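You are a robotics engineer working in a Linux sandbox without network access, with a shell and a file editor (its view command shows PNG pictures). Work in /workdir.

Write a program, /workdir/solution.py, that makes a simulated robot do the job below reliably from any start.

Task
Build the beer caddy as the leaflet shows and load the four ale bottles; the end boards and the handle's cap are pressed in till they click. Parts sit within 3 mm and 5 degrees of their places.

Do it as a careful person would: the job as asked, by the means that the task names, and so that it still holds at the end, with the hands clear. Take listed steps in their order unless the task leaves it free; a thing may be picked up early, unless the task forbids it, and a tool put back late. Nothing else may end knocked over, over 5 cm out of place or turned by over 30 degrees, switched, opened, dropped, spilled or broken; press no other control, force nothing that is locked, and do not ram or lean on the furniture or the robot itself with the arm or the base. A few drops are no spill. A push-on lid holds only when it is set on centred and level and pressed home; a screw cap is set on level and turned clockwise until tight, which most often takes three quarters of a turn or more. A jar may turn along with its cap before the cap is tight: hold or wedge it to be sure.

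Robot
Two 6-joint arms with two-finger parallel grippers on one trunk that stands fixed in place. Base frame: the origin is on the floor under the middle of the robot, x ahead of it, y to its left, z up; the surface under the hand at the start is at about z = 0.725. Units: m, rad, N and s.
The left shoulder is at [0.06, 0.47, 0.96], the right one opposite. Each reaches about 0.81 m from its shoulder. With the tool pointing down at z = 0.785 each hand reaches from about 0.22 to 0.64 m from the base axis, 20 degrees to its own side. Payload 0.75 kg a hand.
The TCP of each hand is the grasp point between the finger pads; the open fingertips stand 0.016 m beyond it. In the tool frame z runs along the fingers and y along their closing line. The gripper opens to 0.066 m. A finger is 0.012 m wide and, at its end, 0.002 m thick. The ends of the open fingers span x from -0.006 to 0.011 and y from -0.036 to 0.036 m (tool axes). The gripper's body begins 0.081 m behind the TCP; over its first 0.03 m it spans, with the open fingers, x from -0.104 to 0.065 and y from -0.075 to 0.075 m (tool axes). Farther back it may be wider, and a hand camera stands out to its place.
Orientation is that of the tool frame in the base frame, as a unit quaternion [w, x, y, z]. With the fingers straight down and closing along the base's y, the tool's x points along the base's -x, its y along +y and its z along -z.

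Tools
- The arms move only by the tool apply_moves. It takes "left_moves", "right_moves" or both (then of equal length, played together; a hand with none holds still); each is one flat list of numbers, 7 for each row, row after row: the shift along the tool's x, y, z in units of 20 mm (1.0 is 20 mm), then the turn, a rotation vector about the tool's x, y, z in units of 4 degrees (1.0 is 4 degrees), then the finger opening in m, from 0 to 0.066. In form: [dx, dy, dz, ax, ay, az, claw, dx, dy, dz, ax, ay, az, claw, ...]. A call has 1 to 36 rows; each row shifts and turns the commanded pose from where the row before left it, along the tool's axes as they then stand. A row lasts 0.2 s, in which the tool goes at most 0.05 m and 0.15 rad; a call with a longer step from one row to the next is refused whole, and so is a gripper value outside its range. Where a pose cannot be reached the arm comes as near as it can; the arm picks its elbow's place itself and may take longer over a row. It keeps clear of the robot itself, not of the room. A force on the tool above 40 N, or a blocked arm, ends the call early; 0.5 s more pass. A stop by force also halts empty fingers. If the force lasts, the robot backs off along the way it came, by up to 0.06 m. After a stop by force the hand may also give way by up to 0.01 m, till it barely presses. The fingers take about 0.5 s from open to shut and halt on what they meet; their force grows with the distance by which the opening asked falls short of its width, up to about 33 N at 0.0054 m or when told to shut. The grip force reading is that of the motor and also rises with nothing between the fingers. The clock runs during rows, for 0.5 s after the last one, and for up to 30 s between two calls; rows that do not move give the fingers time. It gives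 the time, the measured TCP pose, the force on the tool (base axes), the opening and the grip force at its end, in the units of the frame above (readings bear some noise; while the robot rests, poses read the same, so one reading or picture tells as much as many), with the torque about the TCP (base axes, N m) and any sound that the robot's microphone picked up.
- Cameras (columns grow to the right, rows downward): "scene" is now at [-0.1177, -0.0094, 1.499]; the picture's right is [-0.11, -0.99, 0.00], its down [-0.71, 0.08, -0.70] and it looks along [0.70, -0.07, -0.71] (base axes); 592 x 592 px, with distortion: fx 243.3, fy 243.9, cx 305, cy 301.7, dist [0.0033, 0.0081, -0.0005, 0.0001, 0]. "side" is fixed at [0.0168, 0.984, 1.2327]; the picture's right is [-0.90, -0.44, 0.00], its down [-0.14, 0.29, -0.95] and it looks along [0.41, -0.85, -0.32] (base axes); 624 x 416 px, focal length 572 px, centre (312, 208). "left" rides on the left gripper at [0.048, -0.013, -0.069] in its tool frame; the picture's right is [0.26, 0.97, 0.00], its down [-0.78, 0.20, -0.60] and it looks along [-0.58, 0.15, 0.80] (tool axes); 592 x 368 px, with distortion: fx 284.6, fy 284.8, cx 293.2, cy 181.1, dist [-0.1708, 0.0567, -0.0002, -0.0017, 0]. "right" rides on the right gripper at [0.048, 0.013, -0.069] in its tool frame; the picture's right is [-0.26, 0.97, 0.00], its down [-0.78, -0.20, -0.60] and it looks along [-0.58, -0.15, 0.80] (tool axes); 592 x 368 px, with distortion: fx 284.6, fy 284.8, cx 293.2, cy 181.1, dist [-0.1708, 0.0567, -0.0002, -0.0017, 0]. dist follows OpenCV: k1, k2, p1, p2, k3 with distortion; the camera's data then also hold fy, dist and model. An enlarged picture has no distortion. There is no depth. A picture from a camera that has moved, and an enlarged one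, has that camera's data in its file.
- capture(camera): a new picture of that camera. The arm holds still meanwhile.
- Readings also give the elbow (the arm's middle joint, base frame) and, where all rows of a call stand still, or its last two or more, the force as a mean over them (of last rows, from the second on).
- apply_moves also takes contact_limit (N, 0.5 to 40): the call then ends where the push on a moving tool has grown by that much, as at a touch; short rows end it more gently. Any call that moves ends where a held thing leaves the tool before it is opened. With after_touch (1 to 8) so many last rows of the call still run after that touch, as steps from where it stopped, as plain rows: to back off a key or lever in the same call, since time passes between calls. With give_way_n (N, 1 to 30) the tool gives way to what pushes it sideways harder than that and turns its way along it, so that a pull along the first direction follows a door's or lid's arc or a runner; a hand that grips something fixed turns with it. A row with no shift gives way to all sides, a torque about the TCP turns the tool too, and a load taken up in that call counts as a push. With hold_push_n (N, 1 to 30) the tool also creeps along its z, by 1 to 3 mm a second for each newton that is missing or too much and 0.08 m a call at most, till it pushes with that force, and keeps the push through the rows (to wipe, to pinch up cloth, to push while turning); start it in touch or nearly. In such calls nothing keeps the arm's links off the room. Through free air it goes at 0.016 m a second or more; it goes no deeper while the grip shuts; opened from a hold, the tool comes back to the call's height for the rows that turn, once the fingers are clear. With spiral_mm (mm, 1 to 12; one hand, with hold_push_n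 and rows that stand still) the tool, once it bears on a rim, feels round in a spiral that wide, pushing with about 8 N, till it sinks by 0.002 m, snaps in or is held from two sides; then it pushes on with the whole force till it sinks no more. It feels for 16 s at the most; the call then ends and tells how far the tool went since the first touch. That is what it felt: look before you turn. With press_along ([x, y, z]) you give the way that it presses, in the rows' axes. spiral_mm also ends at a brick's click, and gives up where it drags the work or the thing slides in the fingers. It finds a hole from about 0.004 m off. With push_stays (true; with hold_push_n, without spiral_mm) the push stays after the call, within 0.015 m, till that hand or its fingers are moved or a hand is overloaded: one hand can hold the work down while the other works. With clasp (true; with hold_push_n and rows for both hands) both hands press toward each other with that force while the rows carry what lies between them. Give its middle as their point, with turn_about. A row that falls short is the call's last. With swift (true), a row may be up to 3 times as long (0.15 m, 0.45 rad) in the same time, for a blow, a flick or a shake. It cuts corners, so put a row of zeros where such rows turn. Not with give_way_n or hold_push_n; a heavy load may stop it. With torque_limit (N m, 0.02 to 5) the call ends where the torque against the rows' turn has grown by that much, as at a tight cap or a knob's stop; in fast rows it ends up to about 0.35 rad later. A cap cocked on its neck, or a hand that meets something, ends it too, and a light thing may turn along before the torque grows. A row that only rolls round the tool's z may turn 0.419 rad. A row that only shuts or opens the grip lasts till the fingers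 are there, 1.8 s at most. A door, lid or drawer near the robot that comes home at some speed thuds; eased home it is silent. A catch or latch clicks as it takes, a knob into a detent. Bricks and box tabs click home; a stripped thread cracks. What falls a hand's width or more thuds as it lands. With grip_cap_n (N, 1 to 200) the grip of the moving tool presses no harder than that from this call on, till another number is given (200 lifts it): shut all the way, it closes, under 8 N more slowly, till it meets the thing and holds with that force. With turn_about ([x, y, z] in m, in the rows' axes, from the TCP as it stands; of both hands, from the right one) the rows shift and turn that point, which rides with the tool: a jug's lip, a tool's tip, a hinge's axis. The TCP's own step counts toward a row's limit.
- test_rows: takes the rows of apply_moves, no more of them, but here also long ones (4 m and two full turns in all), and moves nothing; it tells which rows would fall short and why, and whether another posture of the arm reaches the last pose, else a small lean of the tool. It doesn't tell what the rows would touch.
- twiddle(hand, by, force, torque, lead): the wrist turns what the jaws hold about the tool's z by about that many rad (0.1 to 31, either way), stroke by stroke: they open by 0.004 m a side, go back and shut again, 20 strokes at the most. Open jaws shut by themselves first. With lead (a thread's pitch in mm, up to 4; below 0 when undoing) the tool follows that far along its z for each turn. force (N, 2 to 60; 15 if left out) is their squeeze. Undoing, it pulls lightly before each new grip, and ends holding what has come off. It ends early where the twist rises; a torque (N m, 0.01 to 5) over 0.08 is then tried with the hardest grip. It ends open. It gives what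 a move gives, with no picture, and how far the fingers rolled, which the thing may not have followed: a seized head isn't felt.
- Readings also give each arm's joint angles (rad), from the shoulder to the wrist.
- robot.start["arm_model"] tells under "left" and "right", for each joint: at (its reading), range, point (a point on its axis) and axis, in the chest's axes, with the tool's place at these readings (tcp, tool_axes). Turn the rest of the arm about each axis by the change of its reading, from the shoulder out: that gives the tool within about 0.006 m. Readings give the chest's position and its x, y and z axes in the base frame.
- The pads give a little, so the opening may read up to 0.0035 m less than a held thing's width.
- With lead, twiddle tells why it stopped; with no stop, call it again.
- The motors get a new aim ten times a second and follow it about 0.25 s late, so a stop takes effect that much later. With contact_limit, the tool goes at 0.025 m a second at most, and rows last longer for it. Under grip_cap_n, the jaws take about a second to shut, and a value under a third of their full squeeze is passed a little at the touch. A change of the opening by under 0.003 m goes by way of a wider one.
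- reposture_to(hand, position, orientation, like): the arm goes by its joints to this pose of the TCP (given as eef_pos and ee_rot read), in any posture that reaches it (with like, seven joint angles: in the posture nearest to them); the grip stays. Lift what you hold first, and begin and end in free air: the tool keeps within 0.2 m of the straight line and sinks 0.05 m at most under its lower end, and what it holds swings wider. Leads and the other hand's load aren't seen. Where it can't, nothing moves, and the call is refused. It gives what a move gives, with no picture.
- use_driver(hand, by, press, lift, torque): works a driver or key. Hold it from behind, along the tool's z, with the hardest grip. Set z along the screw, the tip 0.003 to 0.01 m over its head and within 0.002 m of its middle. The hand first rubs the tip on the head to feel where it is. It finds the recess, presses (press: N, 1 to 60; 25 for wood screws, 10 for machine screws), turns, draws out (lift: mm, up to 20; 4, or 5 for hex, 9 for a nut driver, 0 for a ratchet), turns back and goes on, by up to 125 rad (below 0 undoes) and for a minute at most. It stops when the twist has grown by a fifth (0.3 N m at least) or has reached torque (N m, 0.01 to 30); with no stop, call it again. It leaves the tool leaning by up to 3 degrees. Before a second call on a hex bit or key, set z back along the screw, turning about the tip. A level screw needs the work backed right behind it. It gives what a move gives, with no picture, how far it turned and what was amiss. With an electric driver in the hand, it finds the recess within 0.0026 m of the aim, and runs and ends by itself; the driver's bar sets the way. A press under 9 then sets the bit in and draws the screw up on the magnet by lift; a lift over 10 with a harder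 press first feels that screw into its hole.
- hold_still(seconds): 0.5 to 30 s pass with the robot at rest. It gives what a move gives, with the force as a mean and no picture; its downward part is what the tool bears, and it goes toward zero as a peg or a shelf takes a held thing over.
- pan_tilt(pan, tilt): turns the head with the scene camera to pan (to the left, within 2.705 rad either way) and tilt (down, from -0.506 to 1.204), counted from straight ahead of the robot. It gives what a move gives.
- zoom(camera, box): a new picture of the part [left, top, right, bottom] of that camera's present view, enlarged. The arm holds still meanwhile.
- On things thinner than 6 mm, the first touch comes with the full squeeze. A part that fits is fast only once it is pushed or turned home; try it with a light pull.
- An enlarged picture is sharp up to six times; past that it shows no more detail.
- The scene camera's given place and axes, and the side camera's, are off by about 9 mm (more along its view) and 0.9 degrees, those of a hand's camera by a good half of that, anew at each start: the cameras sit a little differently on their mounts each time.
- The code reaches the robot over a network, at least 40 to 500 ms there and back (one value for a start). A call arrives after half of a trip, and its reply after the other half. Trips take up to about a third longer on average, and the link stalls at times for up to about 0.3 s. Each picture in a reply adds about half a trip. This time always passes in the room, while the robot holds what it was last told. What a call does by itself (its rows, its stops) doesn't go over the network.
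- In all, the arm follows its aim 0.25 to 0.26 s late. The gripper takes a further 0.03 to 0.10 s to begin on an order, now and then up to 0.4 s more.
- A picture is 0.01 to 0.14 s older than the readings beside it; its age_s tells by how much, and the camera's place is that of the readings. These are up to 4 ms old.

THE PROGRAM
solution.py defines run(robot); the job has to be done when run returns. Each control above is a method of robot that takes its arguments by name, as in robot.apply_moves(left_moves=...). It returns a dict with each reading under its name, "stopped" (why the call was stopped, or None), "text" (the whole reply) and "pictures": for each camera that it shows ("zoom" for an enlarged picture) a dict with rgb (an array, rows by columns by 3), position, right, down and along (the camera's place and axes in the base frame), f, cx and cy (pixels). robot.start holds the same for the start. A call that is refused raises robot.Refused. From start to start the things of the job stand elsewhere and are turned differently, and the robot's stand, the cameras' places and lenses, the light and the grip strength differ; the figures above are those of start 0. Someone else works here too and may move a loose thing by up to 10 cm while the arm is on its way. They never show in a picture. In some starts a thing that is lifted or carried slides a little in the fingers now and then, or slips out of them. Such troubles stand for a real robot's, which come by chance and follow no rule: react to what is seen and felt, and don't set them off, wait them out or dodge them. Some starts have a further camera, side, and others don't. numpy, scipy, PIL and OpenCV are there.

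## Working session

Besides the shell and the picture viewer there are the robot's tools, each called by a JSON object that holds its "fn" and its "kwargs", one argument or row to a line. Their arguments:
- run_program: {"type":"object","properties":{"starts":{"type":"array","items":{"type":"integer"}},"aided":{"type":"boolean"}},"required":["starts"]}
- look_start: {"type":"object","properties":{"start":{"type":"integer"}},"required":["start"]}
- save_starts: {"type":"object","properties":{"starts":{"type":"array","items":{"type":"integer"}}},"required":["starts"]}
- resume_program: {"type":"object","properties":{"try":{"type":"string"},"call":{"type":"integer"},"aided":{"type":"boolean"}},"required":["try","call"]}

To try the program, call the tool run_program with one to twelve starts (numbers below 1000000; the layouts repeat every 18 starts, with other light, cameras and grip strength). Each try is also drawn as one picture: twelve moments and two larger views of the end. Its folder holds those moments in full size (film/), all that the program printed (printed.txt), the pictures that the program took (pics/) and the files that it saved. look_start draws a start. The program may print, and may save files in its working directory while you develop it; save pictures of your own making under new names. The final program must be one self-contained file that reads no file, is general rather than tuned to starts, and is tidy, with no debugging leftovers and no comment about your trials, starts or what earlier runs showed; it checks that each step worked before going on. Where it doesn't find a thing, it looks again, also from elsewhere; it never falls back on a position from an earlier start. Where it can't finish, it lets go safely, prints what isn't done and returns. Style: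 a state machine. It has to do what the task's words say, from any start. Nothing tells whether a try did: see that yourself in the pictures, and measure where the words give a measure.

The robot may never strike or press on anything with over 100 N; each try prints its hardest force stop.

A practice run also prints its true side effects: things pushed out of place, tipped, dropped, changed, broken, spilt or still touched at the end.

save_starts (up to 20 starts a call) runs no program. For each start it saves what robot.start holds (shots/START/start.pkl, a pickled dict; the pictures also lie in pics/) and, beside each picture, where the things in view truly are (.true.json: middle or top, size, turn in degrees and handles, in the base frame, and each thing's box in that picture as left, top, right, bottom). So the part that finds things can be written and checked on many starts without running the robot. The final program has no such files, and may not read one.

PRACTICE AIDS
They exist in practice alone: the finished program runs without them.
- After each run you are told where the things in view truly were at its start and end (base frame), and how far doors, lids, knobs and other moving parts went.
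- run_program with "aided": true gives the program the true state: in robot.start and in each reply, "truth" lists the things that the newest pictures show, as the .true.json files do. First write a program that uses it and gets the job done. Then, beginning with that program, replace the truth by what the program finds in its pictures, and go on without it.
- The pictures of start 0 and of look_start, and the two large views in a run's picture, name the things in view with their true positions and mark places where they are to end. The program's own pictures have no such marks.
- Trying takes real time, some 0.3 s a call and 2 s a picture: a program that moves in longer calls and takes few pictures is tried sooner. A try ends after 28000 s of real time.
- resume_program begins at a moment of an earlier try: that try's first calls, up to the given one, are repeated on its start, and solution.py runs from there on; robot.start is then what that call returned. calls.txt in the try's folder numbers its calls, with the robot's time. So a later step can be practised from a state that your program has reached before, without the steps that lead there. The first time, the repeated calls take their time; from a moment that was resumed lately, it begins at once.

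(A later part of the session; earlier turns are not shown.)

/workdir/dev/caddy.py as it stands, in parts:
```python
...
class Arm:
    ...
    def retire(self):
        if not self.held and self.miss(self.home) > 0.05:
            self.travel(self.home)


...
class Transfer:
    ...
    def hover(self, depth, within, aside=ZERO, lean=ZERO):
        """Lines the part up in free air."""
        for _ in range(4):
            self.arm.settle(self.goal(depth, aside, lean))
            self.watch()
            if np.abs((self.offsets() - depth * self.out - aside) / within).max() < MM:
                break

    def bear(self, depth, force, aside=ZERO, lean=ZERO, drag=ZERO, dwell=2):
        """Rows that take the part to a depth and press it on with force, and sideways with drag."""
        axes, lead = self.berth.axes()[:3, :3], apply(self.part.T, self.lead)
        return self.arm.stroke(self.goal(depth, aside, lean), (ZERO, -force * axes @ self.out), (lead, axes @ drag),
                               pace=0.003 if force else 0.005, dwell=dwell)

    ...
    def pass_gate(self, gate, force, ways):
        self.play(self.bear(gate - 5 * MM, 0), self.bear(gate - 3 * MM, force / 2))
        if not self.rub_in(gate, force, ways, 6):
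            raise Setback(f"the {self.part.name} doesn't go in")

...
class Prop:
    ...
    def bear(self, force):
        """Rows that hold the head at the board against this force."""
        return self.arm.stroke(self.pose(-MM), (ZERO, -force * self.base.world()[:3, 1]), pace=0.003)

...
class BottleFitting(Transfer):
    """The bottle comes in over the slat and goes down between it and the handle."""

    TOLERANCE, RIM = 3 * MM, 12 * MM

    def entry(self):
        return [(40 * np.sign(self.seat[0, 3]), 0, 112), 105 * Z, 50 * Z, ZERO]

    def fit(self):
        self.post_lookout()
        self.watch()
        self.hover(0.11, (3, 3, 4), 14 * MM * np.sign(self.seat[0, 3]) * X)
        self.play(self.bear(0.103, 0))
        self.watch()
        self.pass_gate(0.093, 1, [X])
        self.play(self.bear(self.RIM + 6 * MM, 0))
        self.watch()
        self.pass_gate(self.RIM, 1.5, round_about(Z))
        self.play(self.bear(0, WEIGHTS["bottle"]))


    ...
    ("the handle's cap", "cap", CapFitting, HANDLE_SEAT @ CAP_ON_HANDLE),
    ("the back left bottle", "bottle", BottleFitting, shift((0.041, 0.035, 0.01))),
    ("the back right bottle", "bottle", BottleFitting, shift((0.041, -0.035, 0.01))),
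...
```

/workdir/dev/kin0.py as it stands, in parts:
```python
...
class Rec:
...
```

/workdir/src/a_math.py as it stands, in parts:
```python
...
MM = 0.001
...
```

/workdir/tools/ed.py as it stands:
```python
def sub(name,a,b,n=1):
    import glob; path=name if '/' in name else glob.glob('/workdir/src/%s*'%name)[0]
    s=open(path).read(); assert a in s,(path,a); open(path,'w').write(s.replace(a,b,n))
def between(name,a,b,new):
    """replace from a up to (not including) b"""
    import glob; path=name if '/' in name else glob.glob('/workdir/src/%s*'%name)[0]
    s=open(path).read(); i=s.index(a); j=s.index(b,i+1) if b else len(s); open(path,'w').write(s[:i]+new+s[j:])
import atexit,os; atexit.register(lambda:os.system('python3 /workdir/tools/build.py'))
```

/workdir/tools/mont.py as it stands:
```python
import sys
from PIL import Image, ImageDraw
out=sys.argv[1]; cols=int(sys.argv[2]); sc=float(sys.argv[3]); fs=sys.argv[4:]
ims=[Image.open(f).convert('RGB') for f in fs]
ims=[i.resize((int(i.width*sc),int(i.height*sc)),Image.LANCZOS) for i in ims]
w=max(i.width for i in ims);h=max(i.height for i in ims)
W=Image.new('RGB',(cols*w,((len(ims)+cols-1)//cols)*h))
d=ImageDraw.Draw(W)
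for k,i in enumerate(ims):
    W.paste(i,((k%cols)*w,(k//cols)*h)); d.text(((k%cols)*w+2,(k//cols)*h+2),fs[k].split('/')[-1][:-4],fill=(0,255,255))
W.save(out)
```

```bash
cd /workdir/tools && python3 - <<'E'
from ed import *
sub('k','0.035, 0.01))','0.035, 0.008))',4)
sub('j','TOLERANCE, RIM = 3 * MM, 12 * MM','TOLERANCE, RIM = 5 * MM, 14 * MM')
sub('j','0, 112), 105 * Z','0, 114), 107 * Z')
sub('j','self.hover(0.11, (3, 3, 4)','self.hover(0.112, (3, 3, 4)')
sub('j','self.bear(0.103, 0)','self.bear(0.105, 0)')
sub('j','self.pass_gate(0.093','self.pass_gate(0.095')
E
cd /workdir && cat src/a_math.py | head -60 && cat dev/lay.py | head -30 && grep -n "def truth_objs" -A22 dev/vis0.py; cat > solution.py <<'E'
import sys; sys.path.insert(0,'/workdir/dev')
from live import *
def run(robot):
    J=Job(Rec(robot)); S=J.scene
    for a in S.arms: a.retire()
    pts=np.array(list(itertools.product((.19,.7),(-.5,.52),(.725,.93))))
    r=S.robot.zoom(camera='scene',box=S.head.box(pts,0))
    pickle.dump((J,r['pictures']['zoom'],r['truth'],robot.start['truth']),open('survey.pkl','wb'))
E
```

```text
"""Builds the beer caddy as the leaflet shows and loads the four ale bottles.

The arms' readings are too coarse for the fits of this kit, so the program keeps one Kalman filter
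over the errors of the arms, the places of the cameras and the poses of all parts, and feeds it by
fitting the parts' edges to pictures. A state machine on top follows the leaflet's steps.
"""
import dataclasses
import enum
import functools
import itertools

import cv2
import numpy as np
from scipy.sparse.csgraph import dijkstra
from scipy.spatial import ConvexHull, cKDTree
from scipy.spatial.distance import cdist
from scipy.spatial.transform import Rotation

MM = 0.001
DEG = np.pi / 180
X, Y, Z = np.eye(3)
ZERO = np.zeros(3)
BENCH_Z = 0.725
OPEN = 0.066


# ---------------------------------------------------------------- geometry

def unit(v):
    v = np.asarray(v, float)
    return v / np.maximum(np.linalg.norm(v, axis=-1, keepdims=True), 1e-12)


def norm(v):
    return float(np.linalg.norm(v))


def skew(v):
    return np.array([[0, -v[2], v[1]], [v[2], 0, -v[0]], [-v[1], v[0], 0]])


def rot(vector):
    return cv2.Rodrigues(np.array(vector, float))[0]


def rotvec(R):
    sine = np.array([R[2, 1] - R[1, 2], R[0, 2] - R[2, 0], R[1, 0] - R[0, 1]]) / 2
    if norm(sine) < 1e-3 and np.trace(R) > 0:
        return sine
    return cv2.Rodrigues(np.ascontiguousarray(R))[0].ravel()


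def pose(R=None, at=(0, 0, 0)):
    T = np.eye(4)
    T[:3, 3] = at
    if R is not None:
        T[:3, :3] = R
    return T


import pickle,numpy as np,json,glob
def things(s):
    th={}
    for f in glob.glob(f'/workdir/shots/{s}/pics/*.true.json'):
        for x in json.load(open(f))['things']: th[(x['name'],tuple(x['centre']))]=x
    return list(th.values())
ref={'mill hopper':(.44,-.425),'mill spindle':(.565,-.43),'butter board':(.39,.445),'whole butter stick':(.39,.4),'steel mixing bowl':(.8,-.22),'microwave dish':(.49,.445),'mill drawer':(.428,-.52)}
def stand(s):
    for t in things(s):
        if t['name'] in ref: return np.array(t['centre'][:2])-ref[t['name']]
if __name__=='__main__':
    seen={}
    for s in range(18):
        o=stand(s); line=''
        for t in sorted(things(s),key=lambda t:t['name']):
            c=np.array(t['centre'][:2])-(o if o is not None else 0)
            if t['name'] in('caddy base','parts rack','leaflet'): line+=' %s(%.0f,%.0f,%.0f)'%(t['name'][-4:],*(c*1e3),t['yaw'])
            if t['name'] in('ale bottle','handle end cap'): line+=' %s(%.0f,%.0f)'%(t['name'][0],*(c*1e3))
            seen[t['name']]=(np.round(c,3),t['size'],t['foot_top_z'],t['tilt'])
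            if s in(9,17) and t['name']=='caddy base': print(t)
        print(s,None if o is None else np.round(o,2),line)
    for k,v in seen.items(): print(k,*v)
147:def truth_objs(things):
148-    o=[]; rz=lambda d:rot(Z*np.radians(d))
149-    for t in things:
150-        c=np.array(t['centre']); y=t['yaw']; n=t['name']
151-        if n=='caddy base': o.append(('base',pose(rz(y+90),c-[0,0,.011])))
152-        if n=='parts rack': o.append(('rack',pose(rz(y+90),c-[0,0,.02])))
153-        if n=='caddy slat': o.append(('slat',pose(rz(y+90),c-[0,0,.02])))
154-        if n=='caddy end board': o.append(('board',pose(rz(y+90),c-[0,0,.104])))
155-        if n=='ale bottle': o.append(('bottle',pose(None,c-[0,0,.103])))
156-        if n=='handle end cap': o.append(('cap',pose(None,[*c[:2],.725])))
157-        if n=='caddy handle': o.append(('handle',pose(rz(y)@rot(X*np.pi/2),c)@pose(None,[0,0,-.0895])))
158-    if not any(k=='rack' for k,_ in o):
159-        T=min([T for k,T in o if k=='slat'],key=lambda T:T[0,3]); o.append(('rack',T@pose(None,[.04,0,-.008])))
160-    return o
161-def rectify(pic,T,o,u,v,ur,vr,k=4,gam=.7,grid=10):
162-    a=np.arange(ur[0]*k,ur[1]*k)/k; b=np.arange(vr[1]*k,vr[0]*k,-1)/k
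163-    A,Bb=np.meshgrid(a,b); P=(np.array(o)+A[...,None]*np.array(u)+Bb[...,None]*np.array(v)).reshape(-1,3)/1000
164-    uv=pic.proj(tf(T,P))[0].reshape(*A.shape,2).astype(np.float32)
165-    im=cv2.remap(pic.rgb[...,::-1].copy(),uv[...,0],uv[...,1],cv2.INTER_CUBIC); im=(255*(im/255.)**gam).astype(np.uint8); ov=im.copy()
166-    for x in range(-(-ur[0]//grid)*grid,ur[1],grid): c=int((x-ur[0])*k); cv2.line(ov,(c,0),(c,im.shape[0]),(255,255,0)); cv2.putText(im,str(x),(c+1,10),0,.35,(0,0,255))
167-    for y in range(-(-vr[0]//grid)*grid,vr[1],grid): c=int((vr[1]-y)*k); cv2.line(ov,(0,c),(im.shape[1],c),(255,255,0)); cv2.putText(im,str(y),(0,c-1),0,.35,(0,0,255))
168-    return cv2.addWeighted(im,.75,ov,.25,0)
```

{"fn": "run_program", "kwargs": {
  "starts": [19,20,21,22,26,27,29,32,34,35,43,48],
  "aided": true
}}

```text
start 19: the program ran to its end; ended at 7 s after 3 calls; force stops 0; side effects: none; picture: runs/038_start19/film.png
truly, at the start (base frame, m): caddy base middle [0.474, -0.084, 0.736], turned -90.0 degrees; caddy slat middle [0.383, 0.155, 0.753], turned -88.0 degrees; caddy slat middle [0.428, 0.157, 0.753], turned -88.0 degrees; caddy handle middle [0.328, 0.148, 0.751], turned 2.0 degrees; ale bottle middle [0.353, -0.253, 0.828], turned -178.0 degrees; ale bottle middle [0.358, -0.348, 0.828], turned -57.0 degrees; ale bottle middle [0.529, -0.279, 0.828], turned -72.0 degrees; ale bottle middle [0.481, -0.371, 0.828], turned 110.0 degrees; caddy end board middle [0.475, 0.158, 0.837], turned 2.0 degrees; caddy end board middle [0.525, 0.16, 0.837], turned 2.0 degrees; handle end cap middle [0.316, -0.079, 0.734], turned -142.0 degrees; parts rack middle [0.423, 0.157, 0.745], turned -88.0 degrees; whole butter stick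 middle [0.34, 0.35, 0.747], turned -90.0 degrees; mill hopper middle [0.39, -0.475, 0.752], turned -90.0 degrees; mill spindle middle [0.515, -0.48, 0.791], turned -90.0 degrees; butter board middle [0.34, 0.395, 0.728], turned -90.0 degrees
truly, at the end (base frame, m): caddy base middle [0.474, -0.084, 0.736], turned -90.0 degrees; caddy slat middle [0.383, 0.155, 0.753], turned -88.0 degrees; caddy slat middle [0.428, 0.157, 0.753], turned -88.0 degrees; caddy handle middle [0.328, 0.148, 0.751], turned 2.0 degrees; ale bottle middle [0.353, -0.253, 0.828], turned -178.0 degrees; ale bottle middle [0.358, -0.348, 0.828], turned -57.0 degrees; ale bottle middle [0.529, -0.279, 0.828], turned -72.0 degrees; ale bottle middle [0.481, -0.371, 0.828], turned 110.0 degrees; caddy end board middle [0.475, 0.158, 0.837], turned 2.0 degrees; caddy end board middle [0.525, 0.16, 0.837], turned 2.0 degrees; handle end cap middle [0.316, -0.079, 0.734], turned -142.0 degrees; whole butter stick middle [0.34, 0.35, 0.747], turned -90.0 degrees; half butter stick middle [0.34, 0.472, 0.747], turned -90.0 degrees; mill hopper middle [0.39, -0.475, 0.752], turned -90.0 degrees; butter board middle [0.34, 0.395, 0.728], turned -90.0 degrees; microwave dish middle [0.44, 0.395, 0.748], turned -90.0 degrees

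start 20: the program ran to its end; ended at 7 s after 3 calls; force stops 0; side effects: none; picture: runs/038_start20/film.png
truly, at the start (base frame, m): caddy base middle [0.514, -0.049, 0.736], turned -91.0 degrees; caddy slat middle [0.424, 0.2, 0.753], turned -89.0 degrees; caddy slat middle [0.469, 0.2, 0.753], turned -89.0 degrees; caddy handle middle [0.369, 0.193, 0.751], turned 1.0 degrees; ale bottle middle [0.475, -0.204, 0.828], turned -102.0 degrees; ale bottle middle [0.454, -0.312, 0.828], turned 155.0 degrees; ale bottle middle [0.354, -0.067, 0.828], turned 25.0 degrees; ale bottle middle [0.555, -0.315, 0.828], turned -117.0 degrees; caddy end board middle [0.516, 0.201, 0.837], turned 1.0 degrees; caddy end board middle [0.566, 0.202, 0.837], turned 1.0 degrees; handle end cap middle [0.379, -0.216, 0.734], turned 154.0 degrees; parts rack middle [0.464, 0.2, 0.745], turned -89.0 degrees; mill hopper middle [0.44, -0.425, 0.752], turned -90.0 degrees; whole butter stick middle [0.39, 0.4, 0.747], turned -90.0 degrees; mill spindle middle [0.565, -0.43, 0.791], turned -90.0 degrees
truly, at the end (base frame, m): caddy base middle [0.514, -0.049, 0.736], turned -91.0 degrees; caddy slat middle [0.424, 0.2, 0.753], turned -89.0 degrees; caddy slat middle [0.469, 0.2, 0.753], turned -89.0 degrees; caddy handle middle [0.369, 0.193, 0.751], turned 1.0 degrees; ale bottle middle [0.475, -0.204, 0.828], turned -102.0 degrees; ale bottle middle [0.454, -0.312, 0.828], turned 155.0 degrees; ale bottle middle [0.354, -0.067, 0.828], turned 25.0 degrees; ale bottle middle [0.555, -0.315, 0.828], turned -117.0 degrees; caddy end board middle [0.516, 0.201, 0.837], turned 1.0 degrees; caddy end board middle [0.566, 0.202, 0.837], turned 1.0 degrees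; handle end cap middle [0.379, -0.216, 0.734], turned 154.0 degrees; whole butter stick middle [0.39, 0.4, 0.747], turned -90.0 degrees; mill hopper middle [0.44, -0.425, 0.752], turned -90.0 degrees; butter board middle [0.39, 0.445, 0.728], turned -90.0 degrees; half butter stick middle [0.39, 0.522, 0.747], turned -90.0 degrees; mill drawer middle [0.428, -0.52, 0.746], turned -90.0 degrees

start 21: the program ran to its end; ended at 7 s after 3 calls; force stops 0; side effects: none; picture: runs/038_start21/film.png
truly, at the start (base frame, m): caddy base middle [0.448, 0.015, 0.736], turned -84.0 degrees; caddy slat middle [0.414, 0.254, 0.753], turned -90.0 degrees; caddy slat middle [0.459, 0.253, 0.753], turned -90.0 degrees; caddy handle middle [0.359, 0.249, 0.751], turned 0.0 degrees; ale bottle middle [0.431, -0.189, 0.828], turned -144.0 degrees; ale bottle middle [0.378, -0.288, 0.828], turned 157.0 degrees; ale bottle middle [0.515, -0.294, 0.828], turned 174.0 degrees; ale bottle middle [0.315, -0.154, 0.828], turned -143.0 degrees; caddy end board middle [0.506, 0.253, 0.837], turned 0.0 degrees; caddy end board middle [0.556, 0.253, 0.837], turned 0.0 degrees; handle end cap middle [0.294, -0.305, 0.734], turned -7.0 degrees; parts rack middle [0.454, 0.253, 0.745], turned -90.0 degrees; leaflet middle [0.681, -0.012, 0.829], turned -91.0 degrees; mill hopper middle [0.39, -0.375, 0.752], turned -90.0 degrees
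truly, at the end (base frame, m): caddy base middle [0.448, 0.015, 0.736], turned -84.0 degrees; caddy slat middle [0.414, 0.254, 0.753], turned -90.0 degrees; caddy slat middle [0.459, 0.253, 0.753], turned -90.0 degrees; caddy handle middle [0.359, 0.249, 0.751], turned 0.0 degrees; ale bottle middle [0.431, -0.189, 0.828], turned -144.0 degrees; ale bottle middle [0.378, -0.288, 0.828], turned 157.0 degrees; ale bottle middle [0.515, -0.294, 0.828], turned 174.0 degrees; ale bottle middle [0.315, -0.154, 0.828], turned -143.0 degrees; caddy end board middle [0.506, 0.253, 0.837], turned 0.0 degrees; caddy end board middle [0.556, 0.253, 0.837], turned 0.0 degrees; handle end cap middle [0.294, -0.305, 0.734], turned -7.0 degrees; mill hopper middle [0.39, -0.375, 0.752], turned -90.0 degrees; whole butter stick middle [0.34, 0.45, 0.747], turned -90.0 degrees; mill spindle middle [0.515, -0.38, 0.791], turned -90.0 degrees; mill drawer middle [0.378, -0.47, 0.746], turned -90.0 degrees; butter board middle [0.34, 0.495, 0.728], turned -90.0 degrees

start 22: the program ran to its end; ended at 7 s after 3 calls; force stops 0; side effects: none; picture: runs/038_start22/film.png
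truly, at the start (base frame, m): caddy base middle [0.413, 0.104, 0.736], turned -92.0 degrees; caddy slat middle [0.345, 0.343, 0.753], turned -88.0 degrees; caddy slat middle [0.39, 0.344, 0.753], turned -88.0 degrees; caddy handle middle [0.29, 0.336, 0.751], turned 2.0 degrees; ale bottle middle [0.364, -0.076, 0.828], turned -69.0 degrees; ale bottle middle [0.449, -0.171, 0.828], turned 153.0 degrees; ale bottle middle [0.459, -0.063, 0.828], turned -98.0 degrees; ale bottle middle [0.253, -0.228, 0.828], turned -80.0 degrees; caddy end board middle [0.437, 0.346, 0.837], turned 2.0 degrees; caddy end board middle [0.486, 0.347, 0.837], turned 2.0 degrees; handle end cap middle [0.268, -0.051, 0.734], turned -147.0 degrees; parts rack middle [0.385, 0.344, 0.745], turned -88.0 degrees; mill hopper middle [0.34, -0.275, 0.752], turned -90.0 degrees; mill spindle middle [0.465, -0.28, 0.791], turned -90.0 degrees; spindle rest middle [0.465, -0.28, 0.733], turned -90.0 degrees; steel mixing bowl middle [0.7, -0.07, 1.112], turned 90.0 degrees
truly, at the end (base frame, m): caddy base middle [0.413, 0.104, 0.736], turned -92.0 degrees; caddy slat middle [0.345, 0.343, 0.753], turned -88.0 degrees; caddy slat middle [0.39, 0.344, 0.753], turned -88.0 degrees; caddy handle middle [0.29, 0.336, 0.751], turned 2.0 degrees; ale bottle middle [0.364, -0.076, 0.828], turned -69.0 degrees; ale bottle middle [0.449, -0.171, 0.828], turned 153.0 degrees; ale bottle middle [0.459, -0.063, 0.828], turned -98.0 degrees; ale bottle middle [0.253, -0.228, 0.828], turned -80.0 degrees; caddy end board middle [0.437, 0.346, 0.837], turned 2.0 degrees; caddy end board middle [0.486, 0.347, 0.837], turned 2.0 degrees; handle end cap middle [0.268, -0.051, 0.734], turned -147.0 degrees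; mill drawer middle [0.328, -0.37, 0.746], turned -90.0 degrees; mill spindle middle [0.465, -0.28, 0.791], turned -90.0 degrees; egg middle [0.657, 0.498, 1.076], turned 17.0 degrees; mill hopper middle [0.34, -0.275, 0.752], turned -90.0 degrees; side plate middle [0.665, 0.5, 1.06], turned 90.0 degrees

start 26: the program ran to its end; ended at 7 s after 3 calls; force stops 0; side effects: none; picture: runs/038_start26/film.png
truly, at the start (base frame, m): caddy base middle [0.469, -0.107, 0.736], turned -91.0 degrees; caddy slat middle [0.399, 0.146, 0.753], turned -93.0 degrees; caddy slat middle [0.444, 0.143, 0.753], turned -93.0 degrees; caddy handle middle [0.344, 0.143, 0.751], turned -3.0 degrees; ale bottle middle [0.534, -0.302, 0.828], turned 65.0 degrees; ale bottle middle [0.44, -0.368, 0.828], turned -74.0 degrees; ale bottle middle [0.334, -0.266, 0.828], turned 92.0 degrees; ale bottle middle [0.311, -0.149, 0.828], turned -67.0 degrees; caddy end board middle [0.491, 0.14, 0.837], turned -3.0 degrees; caddy end board middle [0.541, 0.137, 0.837], turned -3.0 degrees; handle end cap middle [0.445, -0.259, 0.734], turned -45.0 degrees; mill spindle middle [0.515, -0.48, 0.791], turned -90.0 degrees; mill hopper middle [0.39, -0.475, 0.752], turned -90.0 degrees; spindle rest middle [0.515, -0.48, 0.733], turned -90.0 degrees; steel mixing bowl middle [0.75, -0.27, 1.112], turned 90.0 degrees; mill drawer middle [0.378, -0.57, 0.746], turned -90.0 degrees
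truly, at the end (base frame, m): caddy base middle [0.469, -0.107, 0.736], turned -91.0 degrees; caddy slat middle [0.399, 0.146, 0.753], turned -93.0 degrees; caddy slat middle [0.444, 0.143, 0.753], turned -93.0 degrees; caddy handle middle [0.344, 0.143, 0.751], turned -3.0 degrees; ale bottle middle [0.534, -0.302, 0.828], turned 65.0 degrees; ale bottle middle [0.44, -0.368, 0.828], turned -74.0 degrees; ale bottle middle [0.334, -0.266, 0.828], turned 92.0 degrees; ale bottle middle [0.311, -0.149, 0.828], turned -67.0 degrees; caddy end board middle [0.491, 0.14, 0.837], turned -3.0 degrees; caddy end board middle [0.541, 0.137, 0.837], turned -3.0 degrees; handle end cap middle [0.445, -0.259, 0.734], turned -45.0 degrees; whole butter stick middle [0.34, 0.35, 0.747], turned -90.0 degrees; half butter stick middle [0.34, 0.472, 0.747], turned -90.0 degrees; mill hopper middle [0.39, -0.475, 0.752], turned -90.0 degrees; butter board middle [0.34, 0.395, 0.728], turned -90.0 degrees; microwave dish middle [0.44, 0.395, 0.748], turned -90.0 degrees

start 27: the program ran to its end; ended at 7 s after 3 calls; force stops 0; side effects: none; picture: runs/038_start27/film.png
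truly, at the start (base frame, m): caddy base middle [0.432, 0.051, 0.736], turned 0.0 degrees; caddy slat middle [0.397, 0.3, 0.753], turned -90.0 degrees; caddy slat middle [0.442, 0.3, 0.753], turned -90.0 degrees; caddy handle middle [0.342, 0.295, 0.751], turned 0.0 degrees; ale bottle middle [0.394, -0.127, 0.828], turned -68.0 degrees; ale bottle middle [0.383, -0.216, 0.828], turned -173.0 degrees; ale bottle middle [0.522, -0.099, 0.828], turned -67.0 degrees; ale bottle middle [0.539, -0.215, 0.828], turned -75.0 degrees; caddy end board middle [0.489, 0.3, 0.837], turned 0.0 degrees; caddy end board middle [0.539, 0.3, 0.837], turned 0.0 degrees; handle end cap middle [0.314, -0.174, 0.734], turned -6.0 degrees; parts rack middle [0.437, 0.3, 0.745], turned -90.0 degrees; mill hopper middle [0.39, -0.325, 0.752], turned -90.0 degrees; mill spindle middle [0.515, -0.33, 0.791], turned -90.0 degrees; whole butter stick middle [0.34, 0.5, 0.747], turned -90.0 degrees; spindle rest middle [0.515, -0.33, 0.733], turned -90.0 degrees
truly, at the end (base frame, m): caddy base middle [0.432, 0.051, 0.736], turned 0.0 degrees; caddy slat middle [0.397, 0.3, 0.753], turned -90.0 degrees; caddy slat middle [0.442, 0.3, 0.753], turned -90.0 degrees; caddy handle middle [0.342, 0.295, 0.751], turned 0.0 degrees; ale bottle middle [0.394, -0.127, 0.828], turned -68.0 degrees; ale bottle middle [0.383, -0.216, 0.828], turned -173.0 degrees; ale bottle middle [0.522, -0.099, 0.828], turned -67.0 degrees; ale bottle middle [0.539, -0.215, 0.828], turned -75.0 degrees; caddy end board middle [0.489, 0.3, 0.837], turned 0.0 degrees; caddy end board middle [0.539, 0.3, 0.837], turned 0.0 degrees; handle end cap middle [0.314, -0.174, 0.734], turned -6.0 degrees; mill hopper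 middle [0.39, -0.325, 0.752], turned -90.0 degrees; mill drawer middle [0.378, -0.42, 0.746], turned -90.0 degrees; mill spindle middle [0.515, -0.33, 0.791], turned -90.0 degrees; whole butter stick middle [0.34, 0.5, 0.747], turned -90.0 degrees; parts rack middle [0.437, 0.3, 0.745], turned -90.0 degrees

start 29: the program ran to its end; ended at 8 s after 3 calls; force stops 0; side effects: none; picture: runs/038_start29/film.png
truly, at the start (base frame, m): caddy base middle [0.515, 0.065, 0.736], turned -90.0 degrees; caddy slat middle [0.43, 0.295, 0.753], turned -87.0 degrees; caddy slat middle [0.475, 0.298, 0.753], turned -87.0 degrees; caddy handle middle [0.376, 0.287, 0.751], turned 3.0 degrees; ale bottle middle [0.401, -0.096, 0.828], turned 81.0 degrees; ale bottle middle [0.565, -0.191, 0.828], turned -89.0 degrees; ale bottle middle [0.57, -0.088, 0.828], turned 78.0 degrees; ale bottle middle [0.42, -0.239, 0.828], turned -75.0 degrees; caddy end board middle [0.522, 0.3, 0.837], turned 3.0 degrees; caddy end board middle [0.572, 0.303, 0.837], turned 3.0 degrees; handle end cap middle [0.469, -0.108, 0.734], turned -173.0 degrees; parts rack middle [0.47, 0.297, 0.745], turned -87.0 degrees; whole butter stick middle [0.39, 0.5, 0.747], turned -90.0 degrees; salt mill base middle [0.55, -0.545, 0.766], turned -90.0 degrees; mill drawer middle [0.428, -0.42, 0.746], turned -90.0 degrees; butter board middle [0.39, 0.545, 0.728], turned -90.0 degrees
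truly, at the end (base frame, m): caddy base middle [0.515, 0.065, 0.736], turned -90.0 degrees; caddy slat middle [0.43, 0.295, 0.753], turned -87.0 degrees; caddy slat middle [0.475, 0.298, 0.753], turned -87.0 degrees; caddy handle middle [0.376, 0.287, 0.751], turned 3.0 degrees; ale bottle middle [0.401, -0.096, 0.828], turned 81.0 degrees; ale bottle middle [0.565, -0.191, 0.828], turned -89.0 degrees; ale bottle middle [0.57, -0.088, 0.828], turned 78.0 degrees; ale bottle middle [0.42, -0.239, 0.828], turned -75.0 degrees; caddy end board middle [0.522, 0.3, 0.837], turned 3.0 degrees; caddy end board middle [0.572, 0.303, 0.837], turned 3.0 degrees; handle end cap middle [0.469, -0.108, 0.734], turned -173.0 degrees; mill hopper middle [0.44, -0.325, 0.752], turned -90.0 degrees; mill drawer middle [0.428, -0.42, 0.746], turned -90.0 degrees; whole butter stick middle [0.39, 0.5, 0.747], turned -90.0 degrees; mill spindle middle [0.565, -0.33, 0.791], turned -90.0 degrees; parts rack middle [0.47, 0.297, 0.745], turned -87.0 degrees

start 32: the program ran to its end; ended at 6 s after 3 calls; force stops 0; side effects: none; picture: runs/038_start32/film.png
truly, at the start (base frame, m): caddy base middle [0.563, -0.087, 0.736], turned -92.0 degrees; caddy slat middle [0.479, 0.146, 0.753], turned -95.0 degrees; caddy slat middle [0.523, 0.142, 0.753], turned -95.0 degrees; caddy handle middle [0.423, 0.145, 0.751], turned -5.0 degrees; ale bottle middle [0.51, -0.246, 0.828], turned 161.0 degrees; ale bottle middle [0.445, -0.347, 0.828], turned 6.0 degrees; ale bottle middle [0.607, -0.264, 0.828], turned -73.0 degrees; ale bottle middle [0.637, -0.387, 0.828], turned 7.0 degrees; caddy end board middle [0.57, 0.138, 0.837], turned -5.0 degrees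; caddy end board middle [0.62, 0.134, 0.837], turned -5.0 degrees; handle end cap middle [0.424, -0.042, 0.734], turned -113.0 degrees; parts rack middle [0.518, 0.142, 0.745], turned -95.0 degrees; whole butter stick middle [0.44, 0.35, 0.747], turned -90.0 degrees; butter board middle [0.44, 0.395, 0.728], turned -90.0 degrees; microwave dish middle [0.54, 0.395, 0.748], turned -90.0 degrees; mill hopper middle [0.49, -0.475, 0.752], turned -90.0 degrees
truly, at the end (base frame, m): caddy base middle [0.563, -0.087, 0.736], turned -92.0 degrees; caddy slat middle [0.479, 0.146, 0.753], turned -95.0 degrees; caddy slat middle [0.523, 0.142, 0.753], turned -95.0 degrees; caddy handle middle [0.423, 0.145, 0.751], turned -5.0 degrees; ale bottle middle [0.51, -0.246, 0.828], turned 161.0 degrees; ale bottle middle [0.445, -0.347, 0.828], turned 6.0 degrees; ale bottle middle [0.607, -0.264, 0.828], turned -73.0 degrees; ale bottle middle [0.637, -0.387, 0.828], turned 7.0 degrees; caddy end board middle [0.57, 0.138, 0.837], turned -5.0 degrees; caddy end board middle [0.62, 0.134, 0.837], turned -5.0 degrees; handle end cap middle [0.424, -0.042, 0.734], turned -113.0 degrees; whole butter stick middle [0.44, 0.35, 0.747], turned -90.0 degrees; half butter stick middle [0.44, 0.472, 0.747], turned -90.0 degrees; butter board middle [0.44, 0.395, 0.728], turned -90.0 degrees; mill hopper middle [0.49, -0.475, 0.752], turned -90.0 degrees; microwave dish middle [0.54, 0.395, 0.748], turned -90.0 degrees

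start 34: the program ran to its end; ended at 6 s after 3 calls; force stops 0; side effects: none; picture: runs/038_start34/film.png
truly, at the start (base frame, m): caddy base middle [0.515, 0.115, 0.736], turned -90.0 degrees; caddy slat middle [0.446, 0.359, 0.753], turned -92.0 degrees; caddy slat middle [0.491, 0.357, 0.753], turned -92.0 degrees; caddy handle middle [0.391, 0.355, 0.751], turned -2.0 degrees; ale bottle middle [0.39, -0.179, 0.828], turned -5.0 degrees; ale bottle middle [0.506, -0.066, 0.828], turned 99.0 degrees; ale bottle middle [0.371, 0.167, 0.828], turned 176.0 degrees; ale bottle middle [0.403, -0.088, 0.828], turned 175.0 degrees; caddy end board middle [0.538, 0.356, 0.837], turned -2.0 degrees; caddy end board middle [0.588, 0.355, 0.837], turned -2.0 degrees; handle end cap middle [0.363, 0.015, 0.734], turned -145.0 degrees; parts rack middle [0.486, 0.357, 0.745], turned -92.0 degrees; mill hopper middle [0.44, -0.275, 0.752], turned -90.0 degrees; whole butter stick middle [0.39, 0.55, 0.747], turned -90.0 degrees; mill spindle middle [0.565, -0.28, 0.791], turned -90.0 degrees; egg middle [0.757, 0.498, 1.076], turned 17.0 degrees
truly, at the end (base frame, m): caddy base middle [0.515, 0.115, 0.736], turned -90.0 degrees; caddy slat middle [0.446, 0.359, 0.753], turned -92.0 degrees; caddy slat middle [0.491, 0.357, 0.753], turned -92.0 degrees; caddy handle middle [0.391, 0.355, 0.751], turned -2.0 degrees; ale bottle middle [0.39, -0.179, 0.828], turned -5.0 degrees; ale bottle middle [0.506, -0.066, 0.828], turned 99.0 degrees; ale bottle middle [0.371, 0.167, 0.828], turned 176.0 degrees; ale bottle middle [0.403, -0.088, 0.828], turned 175.0 degrees; caddy end board middle [0.538, 0.356, 0.837], turned -2.0 degrees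; caddy end board middle [0.588, 0.355, 0.837], turned -2.0 degrees; handle end cap middle [0.363, 0.015, 0.734], turned -145.0 degrees; mill drawer middle [0.428, -0.37, 0.746], turned -90.0 degrees; mill hopper middle [0.44, -0.275, 0.752], turned -90.0 degrees; whole butter stick middle [0.39, 0.55, 0.747], turned -90.0 degrees; parts rack middle [0.486, 0.357, 0.745], turned -92.0 degrees; mill spindle middle [0.565, -0.28, 0.791], turned -90.0 degrees

start 35: the program ran to its end; ended at 7 s after 3 calls; force stops 0; side effects: none; picture: runs/038_start35/film.png
truly, at the start (base frame, m): caddy base middle [0.411, -0.049, 0.736], turned 85.0 degrees; caddy slat middle [0.341, 0.193, 0.753], turned -94.0 degrees; caddy slat middle [0.386, 0.189, 0.753], turned -94.0 degrees; caddy handle middle [0.286, 0.192, 0.751], turned -4.0 degrees; ale bottle middle [0.361, -0.212, 0.828], turned -97.0 degrees; ale bottle middle [0.299, -0.322, 0.828], turned 89.0 degrees; ale bottle middle [0.468, -0.224, 0.828], turned -75.0 degrees; ale bottle middle [0.471, -0.334, 0.828], turned -84.0 degrees; caddy end board middle [0.433, 0.186, 0.837], turned -4.0 degrees; caddy end board middle [0.483, 0.182, 0.837], turned -4.0 degrees; handle end cap middle [0.248, -0.029, 0.734], turned 56.0 degrees; mill spindle middle [0.465, -0.43, 0.791], turned -90.0 degrees; parts rack middle [0.381, 0.19, 0.745], turned -94.0 degrees; mill hopper middle [0.34, -0.425, 0.752], turned -90.0 degrees; steel mixing bowl middle [0.7, -0.22, 1.112], turned 90.0 degrees; spindle rest middle [0.465, -0.43, 0.733], turned -90.0 degrees
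truly, at the end (base frame, m): caddy base middle [0.411, -0.049, 0.736], turned 85.0 degrees; caddy slat middle [0.341, 0.193, 0.753], turned -94.0 degrees; caddy slat middle [0.386, 0.189, 0.753], turned -94.0 degrees; caddy handle middle [0.286, 0.192, 0.751], turned -4.0 degrees; ale bottle middle [0.361, -0.212, 0.828], turned -97.0 degrees; ale bottle middle [0.299, -0.322, 0.828], turned 89.0 degrees; ale bottle middle [0.468, -0.224, 0.828], turned -75.0 degrees; ale bottle middle [0.471, -0.334, 0.828], turned -84.0 degrees; caddy end board middle [0.433, 0.186, 0.837], turned -4.0 degrees; caddy end board middle [0.483, 0.182, 0.837], turned -4.0 degrees; handle end cap middle [0.248, -0.029, 0.734], turned 56.0 degrees; mill spindle middle [0.465, -0.43, 0.791], turned -90.0 degrees; egg middle [0.657, 0.348, 1.076], turned 17.0 degrees; mill hopper middle [0.34, -0.425, 0.752], turned -90.0 degrees; side plate middle [0.665, 0.35, 1.06], turned 90.0 degrees; whole butter stick middle [0.29, 0.4, 0.747], turned -90.0 degrees

start 43: the program ran to its end; ended at 7 s after 3 calls; force stops 0; side effects: none; picture: runs/038_start43/film.png
truly, at the start (base frame, m): caddy base middle [0.513, -0.034, 0.736], turned -91.0 degrees; caddy slat middle [0.458, 0.198, 0.753], turned -89.0 degrees; caddy slat middle [0.503, 0.198, 0.753], turned -89.0 degrees; caddy handle middle [0.403, 0.191, 0.751], turned 1.0 degrees; ale bottle middle [0.391, -0.219, 0.828], turned 72.0 degrees; ale bottle middle [0.479, -0.319, 0.828], turned -75.0 degrees; ale bottle middle [0.549, -0.206, 0.828], turned 41.0 degrees; ale bottle middle [0.599, -0.333, 0.828], turned -80.0 degrees; caddy end board middle [0.55, 0.199, 0.837], turned 1.0 degrees;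 caddy end board middle [0.6, 0.2, 0.837], turned 1.0 degrees; handle end cap middle [0.472, -0.182, 0.734], turned 79.0 degrees; parts rack middle [0.498, 0.198, 0.745], turned -89.0 degrees; mill hopper middle [0.44, -0.425, 0.752], turned -90.0 degrees
truly, at the end (base frame, m): caddy base middle [0.513, -0.034, 0.736], turned -91.0 degrees; caddy slat middle [0.458, 0.198, 0.753], turned -89.0 degrees; caddy slat middle [0.503, 0.198, 0.753], turned -89.0 degrees; caddy handle middle [0.403, 0.191, 0.751], turned 1.0 degrees; ale bottle middle [0.391, -0.219, 0.828], turned 72.0 degrees; ale bottle middle [0.479, -0.319, 0.828], turned -75.0 degrees; ale bottle middle [0.549, -0.206, 0.828], turned 41.0 degrees; ale bottle middle [0.599, -0.333, 0.828], turned -80.0 degrees; caddy end board middle [0.55, 0.199, 0.837], turned 1.0 degrees; caddy end board middle [0.6, 0.2, 0.837], turned 1.0 degrees; handle end cap middle [0.472, -0.182, 0.734], turned 79.0 degrees; whole butter stick middle [0.39, 0.4, 0.747], turned -90.0 degrees; mill hopper middle [0.44, -0.425, 0.752], turned -90.0 degrees; butter board middle [0.39, 0.445, 0.728], turned -90.0 degrees; half butter stick middle [0.39, 0.522, 0.747], turned -90.0 degrees; mill drawer middle [0.428, -0.52, 0.746], turned -90.0 degrees

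start 48: the program ran to its end; ended at 7 s after 3 calls; force stops 0; side effects: none; picture: runs/038_start48/film.png
truly, at the start (base frame, m): caddy base middle [0.477, -0.053, 0.736], turned -94.0 degrees; caddy slat middle [0.382, 0.191, 0.753], turned -86.0 degrees; caddy slat middle [0.427, 0.194, 0.753], turned -86.0 degrees; caddy handle middle [0.327, 0.182, 0.751], turned 4.0 degrees; ale bottle middle [0.489, -0.211, 0.828], turned 178.0 degrees; ale bottle middle [0.368, -0.239, 0.828], turned -167.0 degrees; ale bottle middle [0.309, -0.114, 0.828], turned 149.0 degrees; ale bottle middle [0.582, -0.345, 0.828], turned -163.0 degrees; caddy end board middle [0.474, 0.197, 0.837], turned 4.0 degrees; caddy end board middle [0.524, 0.2, 0.837], turned 4.0 degrees; handle end cap middle [0.353, -0.327, 0.734], turned -139.0 degrees; parts rack middle [0.422, 0.193, 0.745], turned -86.0 degrees; mill hopper middle [0.39, -0.425, 0.752], turned -90.0 degrees; mill spindle middle [0.515, -0.43, 0.791], turned -90.0 degrees; leaflet middle [0.676, -0.035, 0.83], turned -90.0 degrees; spindle rest middle [0.515, -0.43, 0.733], turned -90.0 degrees
truly, at the end (base frame, m): caddy base middle [0.477, -0.053, 0.736], turned -94.0 degrees; caddy slat middle [0.382, 0.191, 0.753], turned -86.0 degrees; caddy slat middle [0.427, 0.194, 0.753], turned -86.0 degrees; caddy handle middle [0.327, 0.182, 0.751], turned 4.0 degrees; ale bottle middle [0.489, -0.211, 0.828], turned 178.0 degrees; ale bottle middle [0.368, -0.239, 0.828], turned -167.0 degrees; ale bottle middle [0.309, -0.114, 0.828], turned 149.0 degrees; ale bottle middle [0.582, -0.345, 0.828], turned -163.0 degrees; caddy end board middle [0.474, 0.197, 0.837], turned 4.0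 degrees; caddy end board middle [0.524, 0.2, 0.837], turned 4.0 degrees; handle end cap middle [0.353, -0.327, 0.734], turned -139.0 degrees; whole butter stick middle [0.34, 0.4, 0.747], turned -90.0 degrees; mill hopper middle [0.39, -0.425, 0.752], turned -90.0 degrees; mill spindle middle [0.515, -0.43, 0.791], turned -90.0 degrees; butter board middle [0.34, 0.445, 0.728], turned -90.0 degrees; microwave dish middle [0.44, 0.445, 0.748], turned -90.0 degrees
```

```bash
cd /workdir && ls runs | tail -12 && python3 tools/mont.py /tmp/m.png 3 0.8 $(for d in $(ls -d runs/* | tail -12); do ls $d/pics/*zoom.png; done)
```

```text
038_start19
038_start20
038_start21
038_start22
038_start26
038_start27
038_start29
038_start32
038_start34
038_start35
038_start43
038_start48
```

View /tmp/m.png

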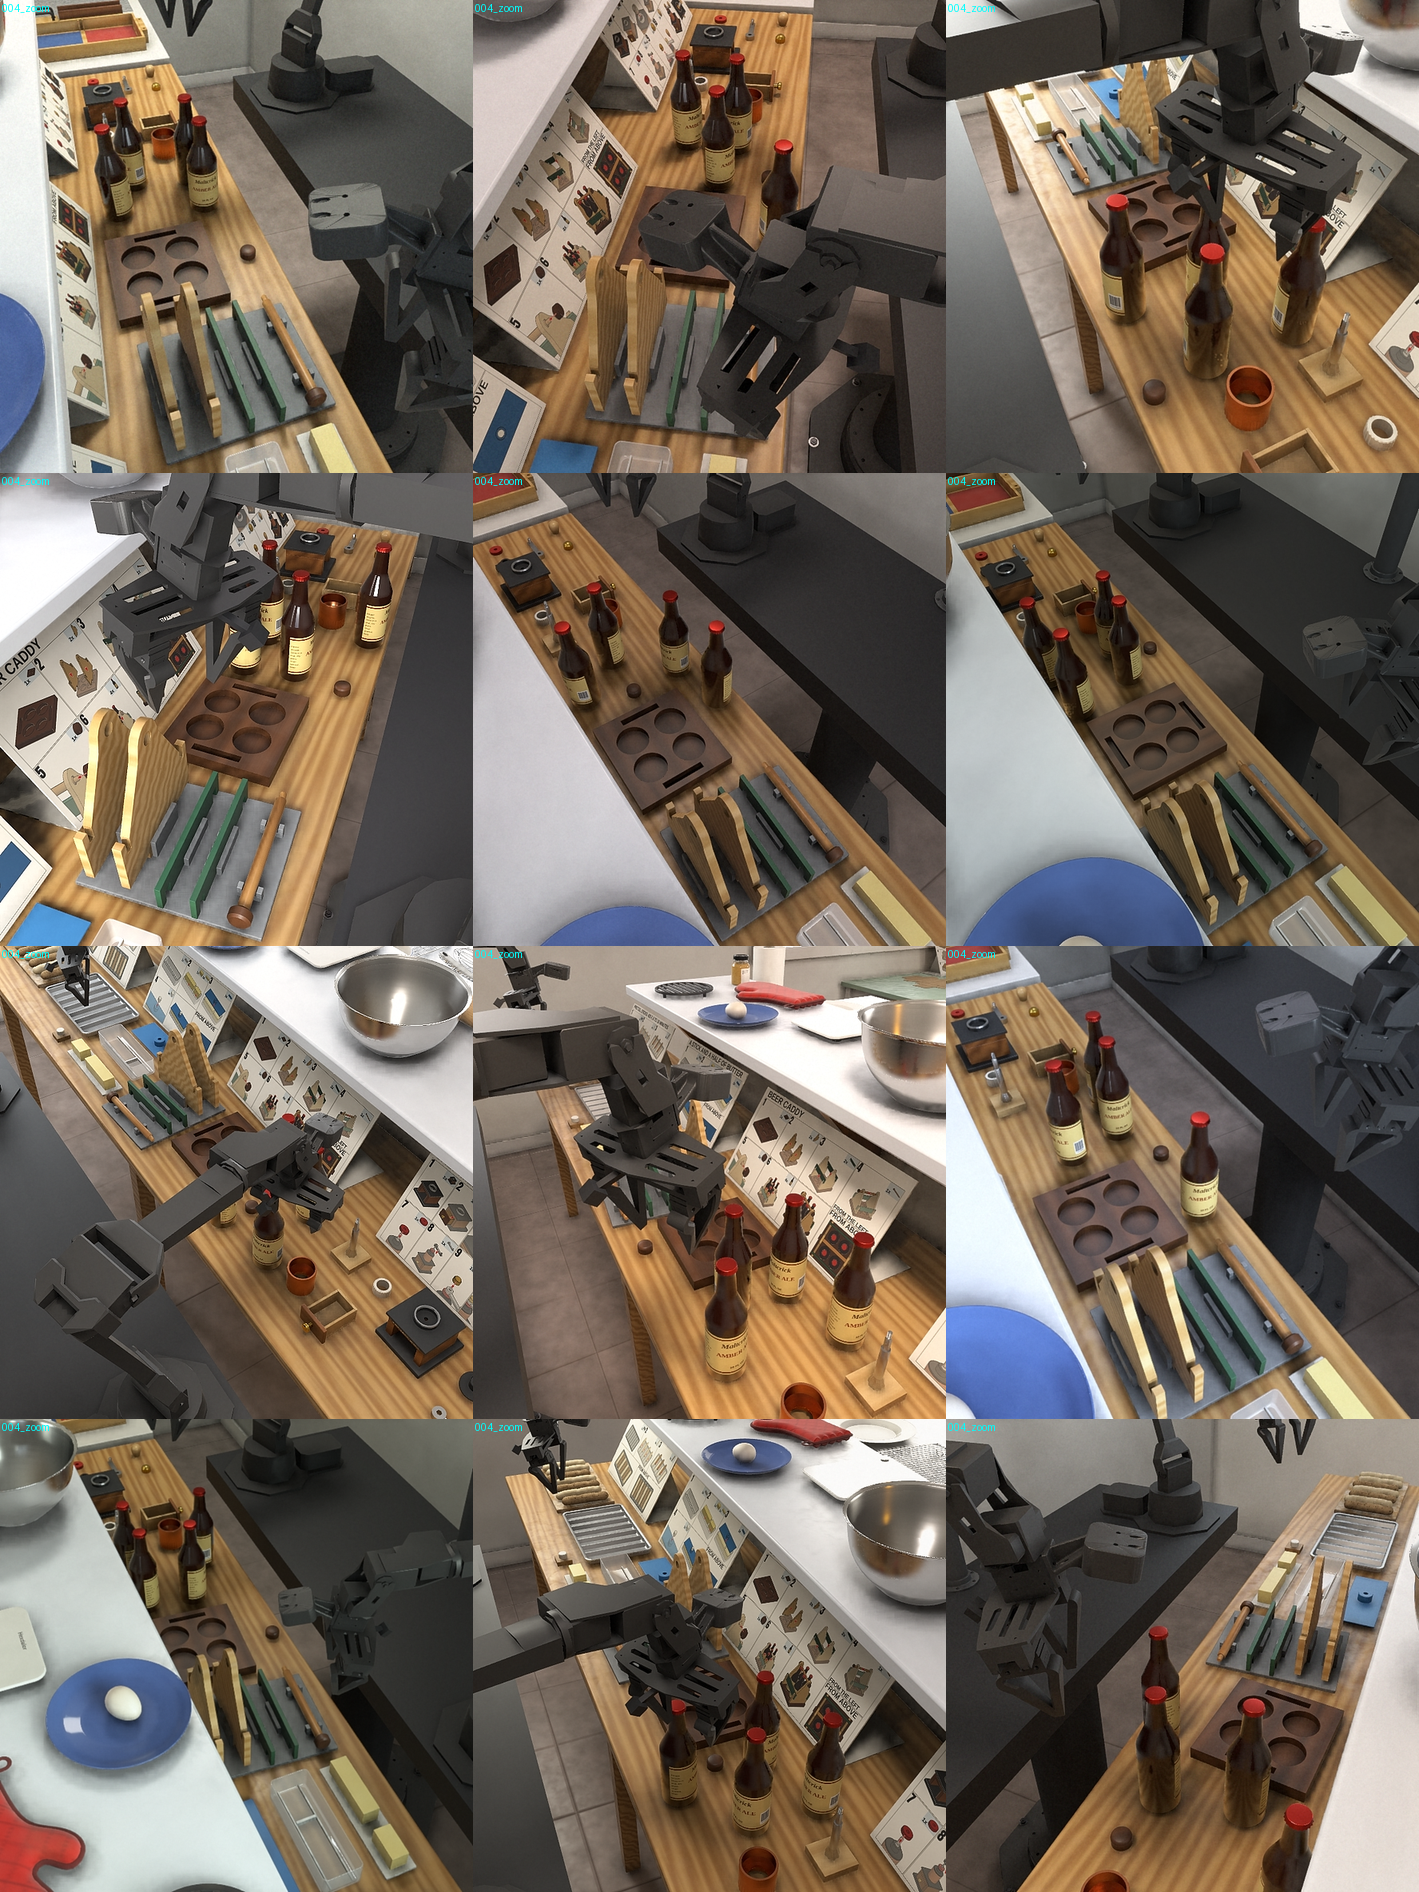

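```bash
cd /workdir && ls -l --time-style=full-iso runs/038_*/survey.pkl | awk '{print $7,$9}'; sed -n 60,144p src/a_math.py | grep -A1 "^def "| grep -v "^--"
```

```text
02:35:33.395383319 runs/038_start19/survey.pkl
02:35:11.929664430 runs/038_start20/survey.pkl
02:36:00.204650159 runs/038_start21/survey.pkl
02:35:12.785467052 runs/038_start22/survey.pkl
02:35:31.819723177 runs/038_start26/survey.pkl
02:35:10.891382370 runs/038_start27/survey.pkl
02:35:12.300797656 runs/038_start29/survey.pkl
02:35:35.931896388 runs/038_start32/survey.pkl
02:35:58.810453382 runs/038_start34/survey.pkl
02:35:36.095793715 runs/038_start35/survey.pkl
02:35:58.656583852 runs/038_start43/survey.pkl
02:35:55.527748494 runs/038_start48/survey.pkl
def shift(by):
    return pose(None, by)
def turn(vector, about=(0, 0, 0)):
    R = rot(vector)
def inv(T):
    return pose(T[:3, :3].T, -T[:3, :3].T @ T[:3, 3])
def apply(T, points):
    return np.asarray(points) @ T[:3, :3].T + T[:3, 3]
def moved(balls, T):
    return np.c_[apply(T, balls[:, :3]), balls[:, 3]]
def ball_gap(a, b):
    return (cdist(a[:, :3], b[:, :3]) - a[:, 3:] - b[:, 3]).min()
def turns(count):
    """Evenly spaced turns about z."""
def nudge(twist):
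    return pose(rot(twist[3:]), twist[:3])
def twist_of(T):
    return np.r_[T[:3, 3], rotvec(T[:3, :3])]
def spread_of(mm, degrees):
    return np.r_[np.broadcast_to(mm, 3) * MM, np.broadcast_to(degrees, 3) * DEG]
def adjoint(T):
    A = np.zeros((6, 6))
def blend(A, B, share):
    R = A[:3, :3] @ rot(share * rotvec(A[:3, :3].T @ B[:3, :3]))
def ramp(steps):
    """Shares of a way, of 1 / steps each at most, that start and end gently."""
def angle_between(A, B):
    return norm(rotvec(A[:3, :3].T @ B[:3, :3]))
def swing(a, b):
    """The shortest rotation that takes direction a to direction b."""
def wrap(angle):
    return (angle + np.pi) % (2 * np.pi) - np.pi
def frame(axes, at):
    u, _, vt = np.linalg.svd(np.array(axes, float).T)
def lens_pose(picture):
    return frame([picture["right"], picture["down"], picture["along"]], picture["position"])
```

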